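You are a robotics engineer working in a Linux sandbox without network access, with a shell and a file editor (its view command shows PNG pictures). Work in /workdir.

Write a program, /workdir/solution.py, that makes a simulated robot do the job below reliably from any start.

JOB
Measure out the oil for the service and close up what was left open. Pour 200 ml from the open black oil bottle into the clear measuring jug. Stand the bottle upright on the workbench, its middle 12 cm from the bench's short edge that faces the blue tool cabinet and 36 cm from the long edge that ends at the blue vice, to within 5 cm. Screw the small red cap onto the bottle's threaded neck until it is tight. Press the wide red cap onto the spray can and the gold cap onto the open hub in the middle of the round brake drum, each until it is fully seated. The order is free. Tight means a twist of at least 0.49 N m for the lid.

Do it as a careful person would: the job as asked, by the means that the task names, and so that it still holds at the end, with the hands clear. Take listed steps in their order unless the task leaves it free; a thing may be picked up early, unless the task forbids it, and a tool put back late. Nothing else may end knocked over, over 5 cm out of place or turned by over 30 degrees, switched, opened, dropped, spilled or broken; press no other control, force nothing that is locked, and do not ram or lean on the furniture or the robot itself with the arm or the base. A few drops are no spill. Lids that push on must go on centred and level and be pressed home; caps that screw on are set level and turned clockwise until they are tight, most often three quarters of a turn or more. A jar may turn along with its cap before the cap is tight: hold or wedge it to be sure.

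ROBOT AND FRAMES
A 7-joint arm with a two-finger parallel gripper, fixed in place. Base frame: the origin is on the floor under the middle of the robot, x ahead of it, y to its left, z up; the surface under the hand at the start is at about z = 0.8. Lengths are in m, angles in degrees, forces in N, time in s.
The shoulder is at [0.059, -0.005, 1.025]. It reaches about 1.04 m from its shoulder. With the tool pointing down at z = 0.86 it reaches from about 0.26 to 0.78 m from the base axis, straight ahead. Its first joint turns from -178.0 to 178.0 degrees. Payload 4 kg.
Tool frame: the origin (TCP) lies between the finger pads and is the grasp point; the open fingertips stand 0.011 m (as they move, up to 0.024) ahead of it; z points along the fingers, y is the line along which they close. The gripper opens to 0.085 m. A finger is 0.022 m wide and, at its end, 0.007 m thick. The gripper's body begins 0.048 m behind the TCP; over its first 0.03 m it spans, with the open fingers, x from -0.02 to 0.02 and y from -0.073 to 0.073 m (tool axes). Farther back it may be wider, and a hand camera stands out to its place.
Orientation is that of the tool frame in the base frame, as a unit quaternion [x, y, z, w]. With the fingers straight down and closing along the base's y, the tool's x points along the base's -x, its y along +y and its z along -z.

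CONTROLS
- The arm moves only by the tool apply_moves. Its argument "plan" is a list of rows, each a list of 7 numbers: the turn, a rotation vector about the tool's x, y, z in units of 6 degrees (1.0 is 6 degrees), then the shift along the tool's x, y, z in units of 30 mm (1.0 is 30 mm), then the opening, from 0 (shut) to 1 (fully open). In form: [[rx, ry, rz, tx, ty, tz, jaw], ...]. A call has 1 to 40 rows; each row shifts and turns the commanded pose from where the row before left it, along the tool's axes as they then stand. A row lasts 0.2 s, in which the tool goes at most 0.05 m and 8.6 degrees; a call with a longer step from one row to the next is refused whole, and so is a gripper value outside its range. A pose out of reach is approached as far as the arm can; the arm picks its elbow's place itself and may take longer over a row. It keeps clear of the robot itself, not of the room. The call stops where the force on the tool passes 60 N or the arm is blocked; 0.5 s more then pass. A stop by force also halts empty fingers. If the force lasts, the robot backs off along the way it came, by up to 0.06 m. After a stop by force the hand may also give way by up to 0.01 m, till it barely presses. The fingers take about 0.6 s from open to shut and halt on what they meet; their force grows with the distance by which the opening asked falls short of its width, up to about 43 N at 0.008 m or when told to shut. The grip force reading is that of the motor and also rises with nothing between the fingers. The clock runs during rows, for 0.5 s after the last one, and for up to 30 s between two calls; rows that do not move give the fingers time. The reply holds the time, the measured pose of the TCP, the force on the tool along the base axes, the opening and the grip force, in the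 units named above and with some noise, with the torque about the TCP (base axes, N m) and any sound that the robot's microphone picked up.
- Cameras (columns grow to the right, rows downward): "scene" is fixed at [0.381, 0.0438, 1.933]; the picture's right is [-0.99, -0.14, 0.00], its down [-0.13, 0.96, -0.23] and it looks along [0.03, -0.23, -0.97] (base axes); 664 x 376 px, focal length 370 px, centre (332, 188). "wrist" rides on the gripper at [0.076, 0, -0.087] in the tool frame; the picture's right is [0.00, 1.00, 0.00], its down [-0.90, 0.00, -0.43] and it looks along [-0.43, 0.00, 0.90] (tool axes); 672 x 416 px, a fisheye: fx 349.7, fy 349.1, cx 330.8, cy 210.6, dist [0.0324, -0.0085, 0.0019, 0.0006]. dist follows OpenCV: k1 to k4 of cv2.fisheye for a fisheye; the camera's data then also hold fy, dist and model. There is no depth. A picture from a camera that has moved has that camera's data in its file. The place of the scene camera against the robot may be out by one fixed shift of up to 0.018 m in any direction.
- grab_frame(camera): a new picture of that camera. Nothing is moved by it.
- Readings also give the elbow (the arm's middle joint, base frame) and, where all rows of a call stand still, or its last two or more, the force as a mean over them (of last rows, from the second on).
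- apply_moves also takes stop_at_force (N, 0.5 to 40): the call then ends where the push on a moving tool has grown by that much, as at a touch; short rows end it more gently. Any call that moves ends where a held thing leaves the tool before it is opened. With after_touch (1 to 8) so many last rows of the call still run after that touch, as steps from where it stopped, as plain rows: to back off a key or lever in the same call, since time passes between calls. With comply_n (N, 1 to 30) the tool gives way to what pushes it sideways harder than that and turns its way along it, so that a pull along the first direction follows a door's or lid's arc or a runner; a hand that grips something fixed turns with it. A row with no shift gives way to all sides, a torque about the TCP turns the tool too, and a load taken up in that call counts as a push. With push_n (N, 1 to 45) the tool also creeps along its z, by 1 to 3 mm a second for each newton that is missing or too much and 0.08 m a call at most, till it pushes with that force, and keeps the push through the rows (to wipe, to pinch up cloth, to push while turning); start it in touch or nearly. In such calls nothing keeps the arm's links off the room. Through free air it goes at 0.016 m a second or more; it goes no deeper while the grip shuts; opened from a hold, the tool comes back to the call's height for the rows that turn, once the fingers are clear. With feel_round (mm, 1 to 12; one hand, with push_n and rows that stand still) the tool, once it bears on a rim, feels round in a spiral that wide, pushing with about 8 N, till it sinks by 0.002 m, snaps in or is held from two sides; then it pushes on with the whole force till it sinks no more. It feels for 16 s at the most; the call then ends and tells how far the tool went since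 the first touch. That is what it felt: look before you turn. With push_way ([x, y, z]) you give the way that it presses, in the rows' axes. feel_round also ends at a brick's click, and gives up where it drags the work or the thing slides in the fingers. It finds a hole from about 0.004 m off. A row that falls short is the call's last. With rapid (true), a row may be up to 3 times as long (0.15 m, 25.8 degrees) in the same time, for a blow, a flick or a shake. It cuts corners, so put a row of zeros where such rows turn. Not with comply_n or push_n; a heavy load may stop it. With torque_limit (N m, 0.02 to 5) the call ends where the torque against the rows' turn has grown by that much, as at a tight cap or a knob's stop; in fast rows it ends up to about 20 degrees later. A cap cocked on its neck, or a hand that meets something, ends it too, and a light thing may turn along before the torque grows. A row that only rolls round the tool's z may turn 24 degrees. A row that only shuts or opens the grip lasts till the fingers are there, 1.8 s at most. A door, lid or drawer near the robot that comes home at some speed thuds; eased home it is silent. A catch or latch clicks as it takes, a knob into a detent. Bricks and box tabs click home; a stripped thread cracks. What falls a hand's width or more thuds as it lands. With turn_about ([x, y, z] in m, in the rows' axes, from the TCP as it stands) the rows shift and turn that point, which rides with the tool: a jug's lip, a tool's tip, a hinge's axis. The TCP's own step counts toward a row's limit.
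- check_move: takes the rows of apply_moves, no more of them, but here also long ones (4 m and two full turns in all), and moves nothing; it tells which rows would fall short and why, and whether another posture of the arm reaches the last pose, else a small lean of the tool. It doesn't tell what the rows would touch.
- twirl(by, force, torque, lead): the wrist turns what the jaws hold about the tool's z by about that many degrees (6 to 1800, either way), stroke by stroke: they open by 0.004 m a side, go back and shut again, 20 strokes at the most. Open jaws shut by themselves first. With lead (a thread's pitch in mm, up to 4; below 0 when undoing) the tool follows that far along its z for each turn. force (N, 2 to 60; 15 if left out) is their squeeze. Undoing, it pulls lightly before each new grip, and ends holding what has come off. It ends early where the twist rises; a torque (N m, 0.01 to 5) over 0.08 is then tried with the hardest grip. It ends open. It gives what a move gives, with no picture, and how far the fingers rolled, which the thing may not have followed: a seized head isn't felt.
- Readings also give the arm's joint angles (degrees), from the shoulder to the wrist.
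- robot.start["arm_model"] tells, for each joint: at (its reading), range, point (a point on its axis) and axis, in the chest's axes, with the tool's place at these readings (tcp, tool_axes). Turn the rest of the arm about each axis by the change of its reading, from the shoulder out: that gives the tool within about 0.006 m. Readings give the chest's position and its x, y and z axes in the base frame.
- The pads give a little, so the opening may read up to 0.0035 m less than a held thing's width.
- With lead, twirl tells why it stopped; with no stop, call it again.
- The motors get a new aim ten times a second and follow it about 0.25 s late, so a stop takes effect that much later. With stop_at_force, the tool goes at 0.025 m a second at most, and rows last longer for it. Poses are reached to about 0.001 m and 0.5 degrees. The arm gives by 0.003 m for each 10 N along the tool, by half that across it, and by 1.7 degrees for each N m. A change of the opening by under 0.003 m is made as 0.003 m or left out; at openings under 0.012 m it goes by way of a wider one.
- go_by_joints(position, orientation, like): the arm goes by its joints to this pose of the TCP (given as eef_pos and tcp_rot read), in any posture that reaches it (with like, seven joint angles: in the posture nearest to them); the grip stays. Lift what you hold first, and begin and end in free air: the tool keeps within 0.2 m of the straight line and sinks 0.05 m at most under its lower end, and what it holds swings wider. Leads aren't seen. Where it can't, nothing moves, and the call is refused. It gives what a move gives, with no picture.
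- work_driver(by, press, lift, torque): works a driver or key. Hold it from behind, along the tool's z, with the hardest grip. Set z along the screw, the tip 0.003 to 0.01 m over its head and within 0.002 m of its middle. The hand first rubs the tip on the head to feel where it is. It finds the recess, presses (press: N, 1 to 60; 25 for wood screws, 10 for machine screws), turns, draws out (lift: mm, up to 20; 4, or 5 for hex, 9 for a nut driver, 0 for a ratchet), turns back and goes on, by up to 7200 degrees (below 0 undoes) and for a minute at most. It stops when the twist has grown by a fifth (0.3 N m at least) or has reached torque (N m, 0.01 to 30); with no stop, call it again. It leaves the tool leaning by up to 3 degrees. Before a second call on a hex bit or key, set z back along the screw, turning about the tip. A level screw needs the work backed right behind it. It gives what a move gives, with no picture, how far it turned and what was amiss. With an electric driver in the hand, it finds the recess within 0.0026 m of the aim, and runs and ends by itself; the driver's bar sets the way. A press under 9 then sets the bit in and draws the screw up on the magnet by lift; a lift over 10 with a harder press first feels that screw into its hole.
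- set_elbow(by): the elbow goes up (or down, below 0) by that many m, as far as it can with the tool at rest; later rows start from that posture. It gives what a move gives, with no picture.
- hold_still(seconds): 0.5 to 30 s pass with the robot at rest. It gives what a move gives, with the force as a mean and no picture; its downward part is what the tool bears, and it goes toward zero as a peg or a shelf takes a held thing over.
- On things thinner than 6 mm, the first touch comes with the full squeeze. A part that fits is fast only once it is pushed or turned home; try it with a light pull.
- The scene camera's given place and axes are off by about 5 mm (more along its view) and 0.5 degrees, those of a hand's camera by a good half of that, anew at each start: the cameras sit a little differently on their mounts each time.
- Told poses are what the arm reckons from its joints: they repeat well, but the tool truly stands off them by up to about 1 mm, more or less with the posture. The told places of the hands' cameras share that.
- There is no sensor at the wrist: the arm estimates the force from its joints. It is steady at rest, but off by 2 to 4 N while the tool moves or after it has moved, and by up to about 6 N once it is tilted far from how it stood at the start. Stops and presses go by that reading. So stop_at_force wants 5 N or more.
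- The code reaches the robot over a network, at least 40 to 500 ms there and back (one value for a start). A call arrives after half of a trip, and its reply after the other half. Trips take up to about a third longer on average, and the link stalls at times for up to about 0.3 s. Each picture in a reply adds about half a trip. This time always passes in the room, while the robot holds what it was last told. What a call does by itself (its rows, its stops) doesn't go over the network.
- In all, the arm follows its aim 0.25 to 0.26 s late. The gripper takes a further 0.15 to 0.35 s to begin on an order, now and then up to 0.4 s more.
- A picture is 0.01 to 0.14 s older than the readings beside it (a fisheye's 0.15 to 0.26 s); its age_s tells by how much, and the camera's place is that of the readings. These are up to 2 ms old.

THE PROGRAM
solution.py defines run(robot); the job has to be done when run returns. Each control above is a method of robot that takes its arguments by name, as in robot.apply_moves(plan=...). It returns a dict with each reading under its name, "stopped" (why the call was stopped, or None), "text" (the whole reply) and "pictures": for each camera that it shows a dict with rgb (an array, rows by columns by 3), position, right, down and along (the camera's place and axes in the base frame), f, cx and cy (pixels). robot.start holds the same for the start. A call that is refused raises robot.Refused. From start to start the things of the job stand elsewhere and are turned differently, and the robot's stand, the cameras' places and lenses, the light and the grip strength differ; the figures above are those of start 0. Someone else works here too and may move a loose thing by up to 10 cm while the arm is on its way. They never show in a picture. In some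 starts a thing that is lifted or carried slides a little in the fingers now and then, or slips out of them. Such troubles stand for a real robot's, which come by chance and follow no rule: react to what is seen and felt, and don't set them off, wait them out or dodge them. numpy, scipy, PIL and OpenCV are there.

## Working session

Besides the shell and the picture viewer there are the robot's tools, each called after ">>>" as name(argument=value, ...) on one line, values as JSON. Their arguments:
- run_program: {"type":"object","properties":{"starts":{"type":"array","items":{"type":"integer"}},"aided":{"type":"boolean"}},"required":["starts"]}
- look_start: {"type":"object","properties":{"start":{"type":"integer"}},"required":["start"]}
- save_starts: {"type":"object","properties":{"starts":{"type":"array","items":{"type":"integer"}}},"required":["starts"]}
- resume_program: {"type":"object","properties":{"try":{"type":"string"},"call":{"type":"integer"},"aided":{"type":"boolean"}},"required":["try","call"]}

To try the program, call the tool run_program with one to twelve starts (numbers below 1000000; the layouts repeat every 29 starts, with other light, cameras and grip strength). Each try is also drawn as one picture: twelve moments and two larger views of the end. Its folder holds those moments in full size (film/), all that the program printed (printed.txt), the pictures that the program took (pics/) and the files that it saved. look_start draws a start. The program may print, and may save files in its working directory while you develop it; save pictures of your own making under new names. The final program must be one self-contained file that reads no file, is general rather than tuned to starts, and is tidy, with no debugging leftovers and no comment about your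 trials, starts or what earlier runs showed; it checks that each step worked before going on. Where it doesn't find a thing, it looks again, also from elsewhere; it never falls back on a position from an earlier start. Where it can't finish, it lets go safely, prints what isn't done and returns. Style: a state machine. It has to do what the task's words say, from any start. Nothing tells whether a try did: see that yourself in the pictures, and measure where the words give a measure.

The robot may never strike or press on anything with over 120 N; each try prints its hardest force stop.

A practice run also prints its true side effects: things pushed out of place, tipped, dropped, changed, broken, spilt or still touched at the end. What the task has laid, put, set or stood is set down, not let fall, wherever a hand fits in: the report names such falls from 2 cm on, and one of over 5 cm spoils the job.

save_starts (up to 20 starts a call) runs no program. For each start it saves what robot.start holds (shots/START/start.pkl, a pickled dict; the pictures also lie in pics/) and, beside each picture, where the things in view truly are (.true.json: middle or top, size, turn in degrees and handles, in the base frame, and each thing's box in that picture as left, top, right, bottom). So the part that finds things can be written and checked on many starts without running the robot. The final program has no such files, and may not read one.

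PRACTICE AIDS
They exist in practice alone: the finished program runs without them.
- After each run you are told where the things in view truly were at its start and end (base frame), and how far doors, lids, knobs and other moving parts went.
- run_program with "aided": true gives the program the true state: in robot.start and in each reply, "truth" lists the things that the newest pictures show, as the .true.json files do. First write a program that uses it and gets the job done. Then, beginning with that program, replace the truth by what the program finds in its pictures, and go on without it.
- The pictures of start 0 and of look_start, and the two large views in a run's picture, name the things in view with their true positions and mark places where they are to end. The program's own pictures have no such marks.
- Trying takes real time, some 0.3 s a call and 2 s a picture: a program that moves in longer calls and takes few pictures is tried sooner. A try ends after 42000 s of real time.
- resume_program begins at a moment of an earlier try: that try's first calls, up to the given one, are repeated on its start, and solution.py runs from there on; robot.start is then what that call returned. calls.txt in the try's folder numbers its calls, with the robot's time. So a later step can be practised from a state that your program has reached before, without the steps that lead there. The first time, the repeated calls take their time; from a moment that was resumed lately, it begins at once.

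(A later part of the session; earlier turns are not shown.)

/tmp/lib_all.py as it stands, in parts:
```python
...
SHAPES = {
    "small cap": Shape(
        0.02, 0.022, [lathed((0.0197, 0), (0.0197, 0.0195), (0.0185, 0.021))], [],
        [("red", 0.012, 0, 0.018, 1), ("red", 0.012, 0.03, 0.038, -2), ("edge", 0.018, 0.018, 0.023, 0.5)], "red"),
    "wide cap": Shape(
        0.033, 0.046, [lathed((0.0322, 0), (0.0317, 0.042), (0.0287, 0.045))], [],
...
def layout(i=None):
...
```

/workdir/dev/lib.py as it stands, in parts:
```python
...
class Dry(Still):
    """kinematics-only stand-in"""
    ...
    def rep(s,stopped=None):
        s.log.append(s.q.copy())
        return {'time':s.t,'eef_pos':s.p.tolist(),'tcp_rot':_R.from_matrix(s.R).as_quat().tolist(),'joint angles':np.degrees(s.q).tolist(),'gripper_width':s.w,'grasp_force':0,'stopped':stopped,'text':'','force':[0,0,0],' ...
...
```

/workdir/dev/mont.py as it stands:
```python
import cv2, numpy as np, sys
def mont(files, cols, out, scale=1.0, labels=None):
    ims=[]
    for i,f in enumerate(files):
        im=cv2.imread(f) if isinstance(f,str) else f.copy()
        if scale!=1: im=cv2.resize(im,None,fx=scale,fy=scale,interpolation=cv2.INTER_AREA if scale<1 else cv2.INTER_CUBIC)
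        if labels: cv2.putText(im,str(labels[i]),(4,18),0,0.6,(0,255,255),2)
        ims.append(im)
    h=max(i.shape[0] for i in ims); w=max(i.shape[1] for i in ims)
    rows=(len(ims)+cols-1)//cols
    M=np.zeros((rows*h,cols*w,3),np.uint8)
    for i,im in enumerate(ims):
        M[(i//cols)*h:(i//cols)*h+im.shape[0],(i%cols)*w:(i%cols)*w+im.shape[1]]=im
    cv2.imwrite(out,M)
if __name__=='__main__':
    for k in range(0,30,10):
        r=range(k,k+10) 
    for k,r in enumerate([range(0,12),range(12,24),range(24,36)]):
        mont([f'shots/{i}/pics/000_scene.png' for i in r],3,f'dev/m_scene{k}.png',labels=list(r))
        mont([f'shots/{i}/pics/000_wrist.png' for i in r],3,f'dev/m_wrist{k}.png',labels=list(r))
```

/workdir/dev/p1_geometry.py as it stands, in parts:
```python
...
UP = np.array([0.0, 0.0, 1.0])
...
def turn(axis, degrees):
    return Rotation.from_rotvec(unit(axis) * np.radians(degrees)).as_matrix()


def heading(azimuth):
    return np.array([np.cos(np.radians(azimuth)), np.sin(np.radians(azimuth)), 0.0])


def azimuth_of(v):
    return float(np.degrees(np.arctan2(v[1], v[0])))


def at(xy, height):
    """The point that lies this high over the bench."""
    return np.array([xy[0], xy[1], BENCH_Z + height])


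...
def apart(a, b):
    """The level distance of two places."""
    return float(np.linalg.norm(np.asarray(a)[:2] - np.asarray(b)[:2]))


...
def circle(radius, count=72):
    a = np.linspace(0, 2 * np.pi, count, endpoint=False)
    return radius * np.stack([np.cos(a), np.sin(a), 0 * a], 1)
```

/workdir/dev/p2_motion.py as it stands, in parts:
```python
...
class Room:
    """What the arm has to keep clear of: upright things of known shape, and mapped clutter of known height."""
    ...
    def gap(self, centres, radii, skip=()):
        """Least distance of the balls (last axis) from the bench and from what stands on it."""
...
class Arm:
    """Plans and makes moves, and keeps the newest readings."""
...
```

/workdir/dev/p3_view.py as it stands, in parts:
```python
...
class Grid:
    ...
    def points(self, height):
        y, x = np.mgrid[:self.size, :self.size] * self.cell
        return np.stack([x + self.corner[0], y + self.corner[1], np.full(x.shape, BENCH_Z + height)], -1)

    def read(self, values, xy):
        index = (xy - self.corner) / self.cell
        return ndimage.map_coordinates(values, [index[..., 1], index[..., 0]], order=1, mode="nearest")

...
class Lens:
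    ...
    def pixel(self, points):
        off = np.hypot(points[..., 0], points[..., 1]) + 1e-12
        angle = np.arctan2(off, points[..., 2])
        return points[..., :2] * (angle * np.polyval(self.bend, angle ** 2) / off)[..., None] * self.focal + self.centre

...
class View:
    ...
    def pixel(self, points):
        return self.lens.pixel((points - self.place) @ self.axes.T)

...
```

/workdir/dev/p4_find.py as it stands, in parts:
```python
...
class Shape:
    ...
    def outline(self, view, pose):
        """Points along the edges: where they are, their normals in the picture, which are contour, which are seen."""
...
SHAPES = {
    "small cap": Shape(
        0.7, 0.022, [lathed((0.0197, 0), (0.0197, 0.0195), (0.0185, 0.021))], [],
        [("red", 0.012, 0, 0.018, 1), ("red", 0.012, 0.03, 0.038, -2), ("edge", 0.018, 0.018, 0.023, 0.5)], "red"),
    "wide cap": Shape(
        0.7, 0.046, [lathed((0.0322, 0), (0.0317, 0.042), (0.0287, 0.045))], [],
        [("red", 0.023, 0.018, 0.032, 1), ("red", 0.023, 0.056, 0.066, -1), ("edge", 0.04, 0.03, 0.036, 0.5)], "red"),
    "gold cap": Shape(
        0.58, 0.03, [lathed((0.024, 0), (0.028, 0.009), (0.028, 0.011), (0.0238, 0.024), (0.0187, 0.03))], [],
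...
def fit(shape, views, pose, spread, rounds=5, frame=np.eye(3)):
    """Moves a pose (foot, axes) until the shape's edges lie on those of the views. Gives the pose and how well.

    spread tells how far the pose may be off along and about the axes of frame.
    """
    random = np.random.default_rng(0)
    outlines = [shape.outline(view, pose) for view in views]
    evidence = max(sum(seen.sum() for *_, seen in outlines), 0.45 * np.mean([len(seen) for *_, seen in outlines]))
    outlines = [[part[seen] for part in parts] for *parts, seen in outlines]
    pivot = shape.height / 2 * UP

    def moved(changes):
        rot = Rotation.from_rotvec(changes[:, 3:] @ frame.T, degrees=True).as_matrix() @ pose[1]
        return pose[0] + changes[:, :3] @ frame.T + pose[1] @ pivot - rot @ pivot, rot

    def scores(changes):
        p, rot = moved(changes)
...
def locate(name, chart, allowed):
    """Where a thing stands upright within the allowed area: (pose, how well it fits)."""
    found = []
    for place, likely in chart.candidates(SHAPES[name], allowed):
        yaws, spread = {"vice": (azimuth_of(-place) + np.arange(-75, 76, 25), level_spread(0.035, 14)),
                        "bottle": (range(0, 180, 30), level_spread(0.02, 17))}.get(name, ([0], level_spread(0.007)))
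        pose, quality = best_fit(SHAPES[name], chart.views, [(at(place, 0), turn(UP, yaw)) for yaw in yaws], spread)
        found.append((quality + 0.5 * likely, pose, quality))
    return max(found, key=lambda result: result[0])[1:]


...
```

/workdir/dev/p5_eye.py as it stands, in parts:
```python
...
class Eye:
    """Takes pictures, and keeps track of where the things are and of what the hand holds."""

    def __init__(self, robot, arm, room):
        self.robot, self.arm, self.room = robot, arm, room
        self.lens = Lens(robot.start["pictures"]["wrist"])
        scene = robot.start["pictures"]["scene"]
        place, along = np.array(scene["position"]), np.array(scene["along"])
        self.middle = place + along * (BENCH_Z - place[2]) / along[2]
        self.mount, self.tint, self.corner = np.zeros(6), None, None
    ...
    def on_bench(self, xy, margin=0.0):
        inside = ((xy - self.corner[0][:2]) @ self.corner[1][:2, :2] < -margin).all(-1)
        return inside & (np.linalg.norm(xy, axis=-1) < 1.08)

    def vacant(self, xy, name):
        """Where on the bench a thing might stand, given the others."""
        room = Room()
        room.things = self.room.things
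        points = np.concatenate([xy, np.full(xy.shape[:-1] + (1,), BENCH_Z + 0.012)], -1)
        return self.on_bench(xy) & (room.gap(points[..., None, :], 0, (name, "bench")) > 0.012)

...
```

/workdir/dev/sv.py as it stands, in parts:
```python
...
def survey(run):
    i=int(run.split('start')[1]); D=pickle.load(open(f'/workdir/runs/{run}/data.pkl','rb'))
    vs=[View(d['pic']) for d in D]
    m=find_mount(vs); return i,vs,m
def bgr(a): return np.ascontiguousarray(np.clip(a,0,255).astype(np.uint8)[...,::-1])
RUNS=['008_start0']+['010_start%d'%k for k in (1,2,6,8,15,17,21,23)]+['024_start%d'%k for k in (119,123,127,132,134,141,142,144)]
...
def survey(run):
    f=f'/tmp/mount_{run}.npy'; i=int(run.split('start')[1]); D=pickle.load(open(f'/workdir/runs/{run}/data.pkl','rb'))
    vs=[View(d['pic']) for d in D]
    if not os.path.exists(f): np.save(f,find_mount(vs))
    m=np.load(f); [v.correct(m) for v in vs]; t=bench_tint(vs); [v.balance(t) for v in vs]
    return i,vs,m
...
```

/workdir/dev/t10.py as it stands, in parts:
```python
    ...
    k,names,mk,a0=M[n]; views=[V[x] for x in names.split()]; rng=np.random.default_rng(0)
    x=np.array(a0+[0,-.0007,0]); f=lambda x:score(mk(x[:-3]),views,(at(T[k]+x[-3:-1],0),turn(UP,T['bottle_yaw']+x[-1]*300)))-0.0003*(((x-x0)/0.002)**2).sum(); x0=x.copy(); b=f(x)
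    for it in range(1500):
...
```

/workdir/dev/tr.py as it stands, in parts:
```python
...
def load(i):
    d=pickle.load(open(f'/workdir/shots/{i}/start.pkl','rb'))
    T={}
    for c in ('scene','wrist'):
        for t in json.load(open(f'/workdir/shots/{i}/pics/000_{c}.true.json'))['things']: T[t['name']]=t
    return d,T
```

```bash
cd /workdir/dev && cat > t15.py <<'E'
exec(open('sv.py').read())
K={'small cap':'small','wide cap':'wide','gold cap':'gold','drum':'drum','can':'can','jug':'jug','bottle':'bottle','vice':'vice'}
class Replay(Dry):
    def __init__(s,run):
        s.i=int(run.split('start')[1]); s.D=pickle.load(open(f'/workdir/runs/{run}/data.pkl','rb')); s.k=0
        Dry.__init__(s,s.i%29,Kinematics); s.start['pictures']['wrist']=s.D[-1]['pic']
    def grab_frame(s,camera):
        r=s.rep(); r['pictures']={'wrist':s.D[s.k%(len(s.D)-1)]['pic']}; s.k+=1; return r
ims=[]
_loc=locate
def locate(name,chart,allowed):
    r=_loc(name,chart,allowed); Q[name]=r[1]; return r
for run in RUNS[int(sys.argv[1])::2]:
    Q={}
    rb=Replay(run); T=layout(rb.i); T['vice']=T['B'](.2545,.43); T['jug']=T['jugbox']-0.015*heading(T['jug_yaw'])[:2]
    room=Room(); arm=Arm(rb,room); eye=Eye(rb,arm,room); t=time.time()
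    eye.survey(LOOSE)
    print(run[9:].ljust(3),end=' ')
    for n,k in K.items():
        print('%s %s %.2f|'%(k[:3],'%.1f'%(1e3*apart(eye.things[n][0],T[k])) if n in eye.things else 'NONE',Q[n]),end=' ')
    w=lambda a,m:round((a+m/2)%m-m/2,1)
    print('cor %.1f'%(1e3*apart(eye.corner[0],T['corner'])),w(azimuth_of(eye.corner[1][:,0])-T['yaw'],360),'jy',w(azimuth_of(eye.things['jug'][1][:,0])-T['jug_yaw'],360) if 'jug' in eye.things else None,'by',w(azimuth_of(eye.things['bottle'][1][:,0])-T['bottle_yaw'],180),'%.0fs'%(time.time()-t))
    g,d,h=room.layers[0]; P=g.points(0.01); im=np.zeros(d.shape+(3,),np.uint8); im[eye.on_bench(P[...,:2])]=90; im[d<0]=(255,255,255)
    r2=Room(); r2.things=room.things; im[r2.gap(P[...,None,:],0,('bench',))<0]=(0,0,255); cv2.circle(im,tuple(np.int32((T['head']-g.corner)/g.cell)),18,(0,255,0),1)
    ims.append(im[::-1]); pickle.dump((eye.things,eye.corner,room.layers[0][0].__dict__,room.layers[0][1]),open(f'/tmp/eye_{rb.i}.pkl','wb'))
mont(ims,5,'v%s.png'%sys.argv[1],0.8)
E
export OMP_NUM_THREADS=1; (python3 t15.py 0 > /tmp/a0 2>&1 & python3 t15.py 1 > /tmp/a1 2>&1; wait); cat /tmp/a0 /tmp/a1
```

```text
0   sma 0.8 1.11| wid 1.7 1.22| gol 0.2 0.82| dru 0.5 0.74| can 1.7 0.65| jug 1.0 0.47| bot 637.4 1.13| vic 2.2 1.19| cor 1.9 -0.2 jy 0.1 by -21.0 9s
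2   sma 0.7 1.22| wid 1.9 1.33| gol 1.0 0.78| dru 1.0 0.71| can 0.8 0.55| jug 2.1 0.40| bot 1.0 1.07| vic 1.5 1.08| cor 4.7 0.2 jy -0.6 by 0.1 9s
8   sma 1.0 1.22| wid 1.4 1.41| gol 0.7 0.94| dru 0.3 0.75| can 1.0 0.52| jug 2.7 0.43| bot 1.2 1.25| vic 0.4 1.05| cor 2.6 -0.0 jy 108.5 by 0.6 9s
17  sma 0.2 1.25| wid 0.9 1.38| gol 0.1 0.93| dru 0.3 0.73| can 0.6 0.64| jug 1.5 0.40| bot 0.9 1.08| vic 1.2 0.98| cor 1.3 0.0 jy 1.3 by -0.3 9s
23  sma 1.5 1.24| wid 1.3 1.47| gol 2.1 0.92| dru 2.1 0.85| can 1.7 0.70| jug 2.8 0.44| bot 1.5 1.21| vic 2.1 1.07| cor 2.3 0.1 jy -0.0 by 0.5 10s
123 sma 1.4 1.11| wid 0.9 1.26| gol 0.6 0.88| dru 1.0 0.79| can 1.2 0.61| jug 2.2 0.43| bot 1.4 1.10| vic 1.0 1.05| cor 1.9 0.0 jy -0.9 by 0.6 9s
132 sma 1.9 1.27| wid 2.3 1.38| gol 1.9 0.92| dru 2.7 0.78| can 2.8 0.59| jug 2.5 0.47| bot 1.9 1.17| vic 2.3 0.92| cor 0.3 -0.1 jy 0.6 by 1.3 9s
141 sma 0.7 1.23| wid 0.8 1.37| gol 1.4 0.92| dru 1.6 0.74| can 1.3 0.59| jug 1.4 0.46| bot 0.5 1.09| vic 1.3 0.91| cor 1.2 0.1 jy -1.3 by 0.0 9s
144 sma 2.3 1.21| wid 2.6 1.34| gol 1.9 0.84| dru 2.2 0.72| can 2.6 0.54| jug 0.5 0.44| bot 2.0 1.11| vic 1.7 0.89| cor 1.1 -0.1 jy -0.2 by -0.2 8s
1   sma 1.3 1.25| wid 1.3 1.43| gol 2.0 0.93| dru 1.6 0.80| can 1.3 0.68| jug 2.7 0.43| bot 1.9 1.19| vic 1.1 1.00| cor 2.1 0.1 jy 1.0 by -1.6 9s
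6   sma 1.1 1.23| wid 0.9 1.29| gol 1.7 0.86| dru 1.9 0.69| can 1.2 0.64| jug 2.7 0.43| bot 446.9 0.71| vic 1.8 1.20| cor 2.8 -0.1 jy -1.1 by -21.2 9s
15  sma 1.3 1.30| wid 1.4 0.88| gol 0.8 0.92| dru 0.7 0.81| can 1.3 0.63| jug 0.5 0.46| bot 1.3 1.24| vic 1.1 1.08| cor 2.0 -0.4 jy -1.7 by -0.2 9s
21  sma 0.2 1.26| wid 1.2 0.77| gol 1.2 0.89| dru 0.6 0.71| can 0.5 0.62| jug 2.3 0.48| bot 0.7 1.22| vic 0.6 1.09| cor 3.4 0.3 jy 0.9 by 1.3 9s
119 sma 1.0 1.18| wid 1.7 1.31| gol 1.2 0.88| dru 0.6 0.76| can 0.6 0.58| jug 1.0 0.49| bot 0.3 1.12| vic 0.2 1.03| cor 3.0 -0.1 jy 1.7 by 0.9 9s
127 sma 2.5 1.09| wid 2.6 1.13| gol 2.0 0.79| dru 2.6 0.71| can 2.3 0.57| jug 1.6 0.44| bot 1.4 1.13| vic 2.5 0.91| cor 1.1 -0.1 jy 0.6 by -0.5 9s
134 sma 2.1 1.08| wid 1.3 1.30| gol 3.4 0.79| dru 2.8 0.74| can 1.4 0.57| jug 2.1 0.47| bot 1.0 1.01| vic 2.1 0.87| cor 5.3 0.1 jy -0.0 by -0.4 9s
142 sma 0.9 1.13| wid 1.2 1.35| gol 0.5 0.87| dru 0.5 0.81| can 0.3 0.68| jug 1.8 0.38| bot 0.4 1.09| vic 0.9 1.05| cor 1.6 -0.1 jy -0.2 by -0.5 9s
```

```bash
cd /workdir/dev && cat > t16.py <<'E'
exec(open('sv.py').read())
ims=[]
for run,n in (('008_start0','bottle'),('010_start6','bottle'),('010_start8','jug')):
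    i,vs,m=survey(run); things=pickle.load(open(f'/tmp/eye_{i}.pkl','rb'))[0]; T=layout(i)
    print(run,things[n][0],T[n],np.linalg.norm(things[n][0][:2]))
    for v in vs:
        im=bgr(v.rgb)
        for sh,pose,c in ((SHAPES[n if n!='jug' else 'handle'],things[n],(0,0,255)),(SHAPES[n if n!='jug' else 'handle'],(at(T[n],0),turn(UP,T[n+'_yaw'])),(0,255,0))):
            pts,nm,ct,sn=sh.outline(v,pose)
            for u in v.pixel(pts[sn]@pose[1].T+pose[0]): cv2.circle(im,tuple(np.int32(u)),2,c,-1)
        ims.append(im)
    ims+= [ims[-1]*0]*(8-len(vs))
mont(ims,4,'v.png',0.55)
E
python3 t16.py
```

```text
008_start0 [-0.0963188  -0.38970177  0.8       ] [0.397 0.014] 0.40142842204088314
010_start6 [ 0.23466028 -0.37111104  0.8       ] [0.261 0.075] 0.4390772705766326
010_start8 [0.37357003 0.72258944 0.8       ] [0.375 0.72 ] 0.8134433405782644
```

View /workdir/dev/v.png

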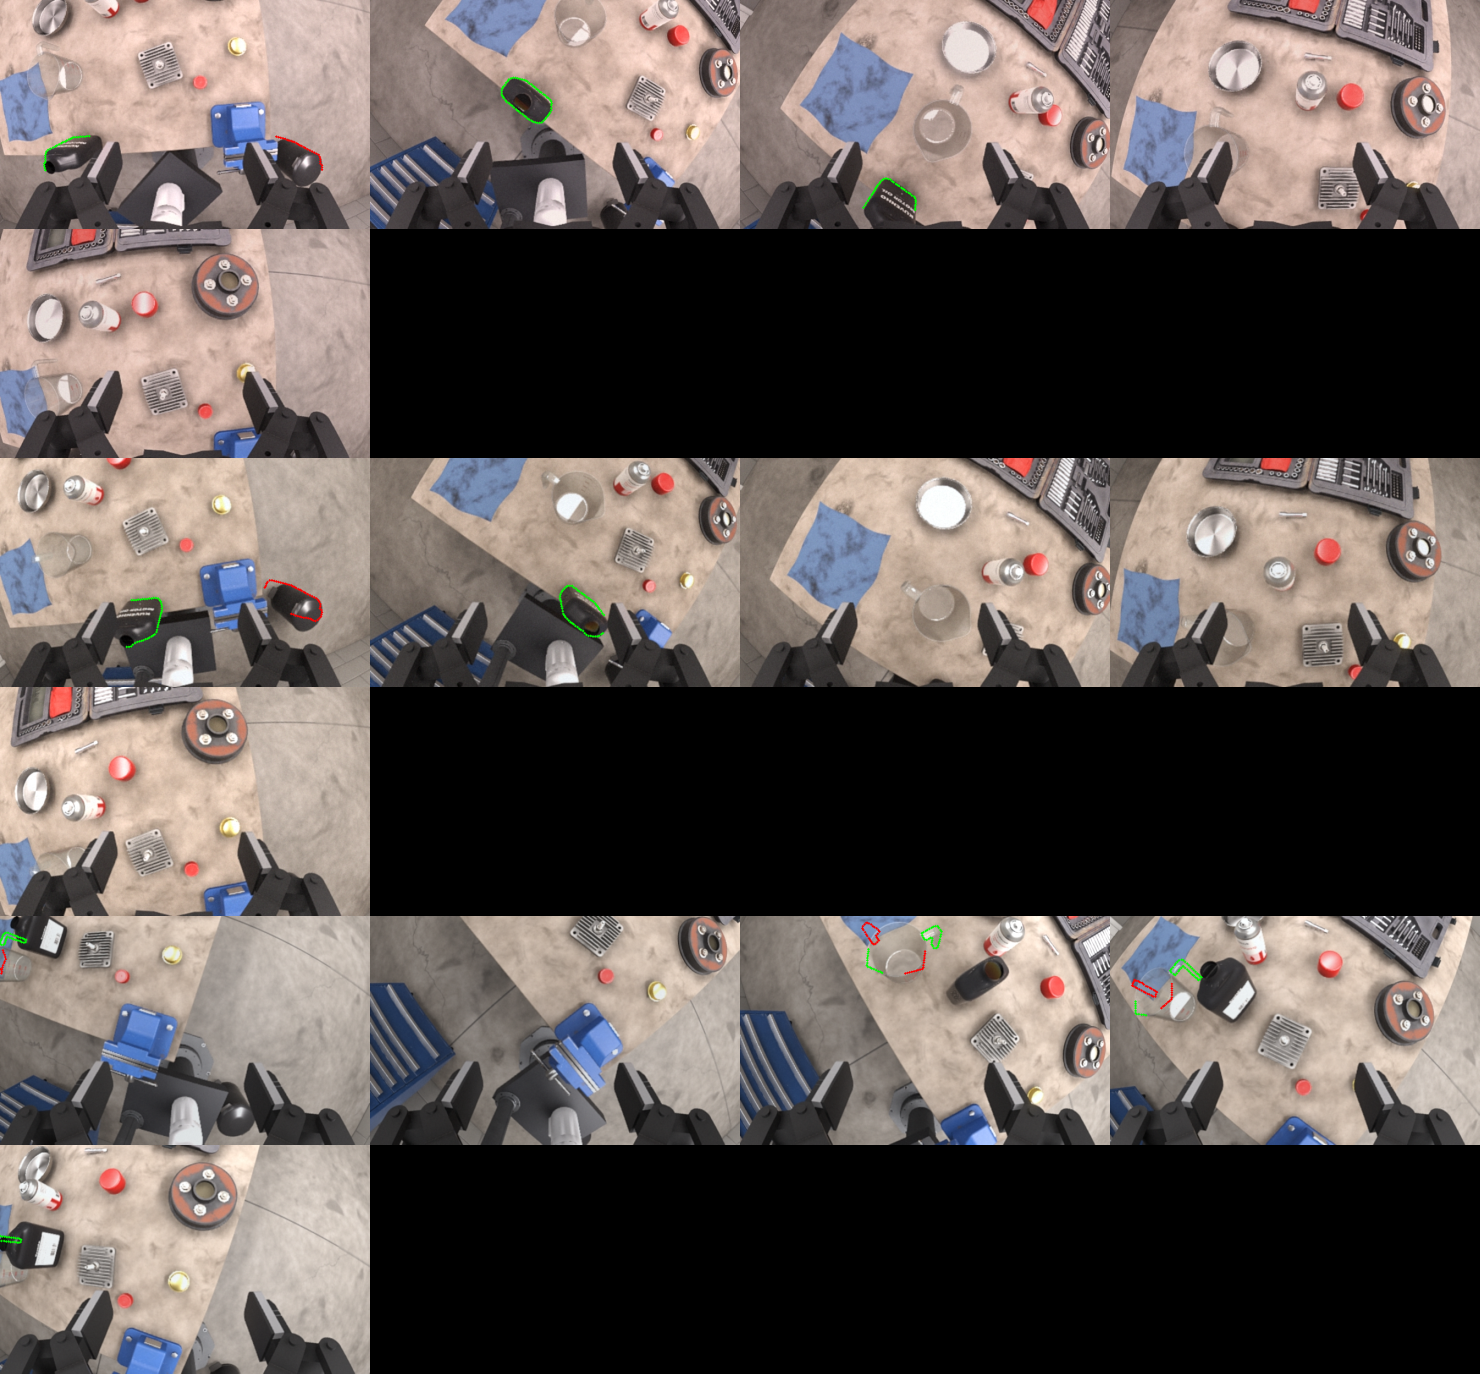

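```bash
cd /workdir/dev && python3 - <<'E'
import re
s=open('p4_find.py').read()
s=s.replace("""    evidence = max(sum(seen.sum() for *_, seen in outlines), 0.45 * np.mean([len(seen) for *_, seen in outlines]))
""","""    whole = np.mean([len(seen) for *_, seen in outlines])
    evidence = max(sum(seen.sum() for *_, seen in outlines), (0.45 if len(views) == 1 else 1.2) * whole)
""")
s=s.replace("""        found.append((quality + 0.5 * likely, pose, quality))
""","""        quality *= bool(allowed(pose[0][:2]))
        found.append((quality + 0.5 * likely, pose, quality))
""")
open('p4_find.py','w').write(s)
s=open('p5_eye.py').read()
s=s.replace("return self.on_bench(xy) & (room.gap","return self.on_bench(xy, 0.012) & (room.gap")
open('p5_eye.py','w').write(s)
E
export OMP_NUM_THREADS=1; (python3 t15.py 0 > /tmp/a0 2>&1 & python3 t15.py 1 > /tmp/a1 2>&1; wait); cat /tmp/a0 /tmp/a1 | cut -d'|' -f1,6,7,9
```

```text
0   sma 0.8 1.11| jug 1.0 0.47| bot 1.8 0.99| cor 1.9 -0.2 jy 0.1 by 0.6 9s
2   sma 0.7 1.22| jug 2.1 0.40| bot 1.0 1.07| cor 4.7 0.2 jy -0.6 by 0.1 9s
8   sma 1.0 1.22| jug 2.7 0.43| bot 1.2 1.25| cor 2.6 -0.0 jy 108.5 by 0.6 9s
17  sma 0.2 1.25| jug 1.5 0.40| bot 0.9 1.08| cor 1.3 0.0 jy 1.3 by -0.3 9s
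23  sma 1.5 1.24| jug 2.8 0.44| bot 1.5 1.21| cor 2.3 0.1 jy -0.0 by 0.5 9s
123 sma 1.4 1.11| jug 2.2 0.43| bot 1.4 1.10| cor 1.9 0.0 jy -0.9 by 0.6 9s
132 sma 1.9 1.27| jug 2.5 0.47| bot 1.9 1.17| cor 0.3 -0.1 jy 0.6 by 1.3 9s
141 sma 0.7 1.23| jug 1.4 0.46| bot 0.5 1.09| cor 1.2 0.1 jy -1.3 by 0.0 9s
144 sma 2.3 1.21| jug 0.5 0.44| bot 2.0 1.11| cor 1.1 -0.1 jy -0.2 by -0.2 8s
1   sma 1.3 1.25| jug 2.7 0.43| bot 1.9 1.19| cor 2.1 0.1 jy 1.0 by -1.6 10s
6   sma 1.1 1.23| jug 2.7 0.43| bot 0.3 0.66| cor 2.8 -0.1 jy -1.1 by 3.2 9s
15  sma 1.3 1.30| jug 0.5 0.46| bot 1.3 1.24| cor 2.0 -0.4 jy -1.7 by -0.2 9s
21  sma 0.2 1.26| jug 2.3 0.48| bot 0.7 1.22| cor 3.4 0.3 jy 0.9 by 1.3 9s
119 sma 1.0 1.18| jug 1.0 0.49| bot 0.3 1.12| cor 3.0 -0.1 jy 1.7 by 0.9 9s
127 sma 2.5 1.09| jug 1.6 0.44| bot 1.4 1.13| cor 1.1 -0.1 jy 0.6 by -0.5 9s
134 sma 2.1 1.08| jug 2.1 0.47| bot 1.0 1.01| cor 5.3 0.1 jy -0.0 by -0.4 9s
142 sma 0.9 1.13| jug 1.8 0.38| bot 0.4 1.09| cor 1.6 -0.1 jy -0.2 by -0.5 9s
```

```bash
cd /workdir/dev && python3 -c "
from mont import mont
mont(['v0.png','v1.png'],1,'v.png',0.8)"
```

```text
(no output)
```

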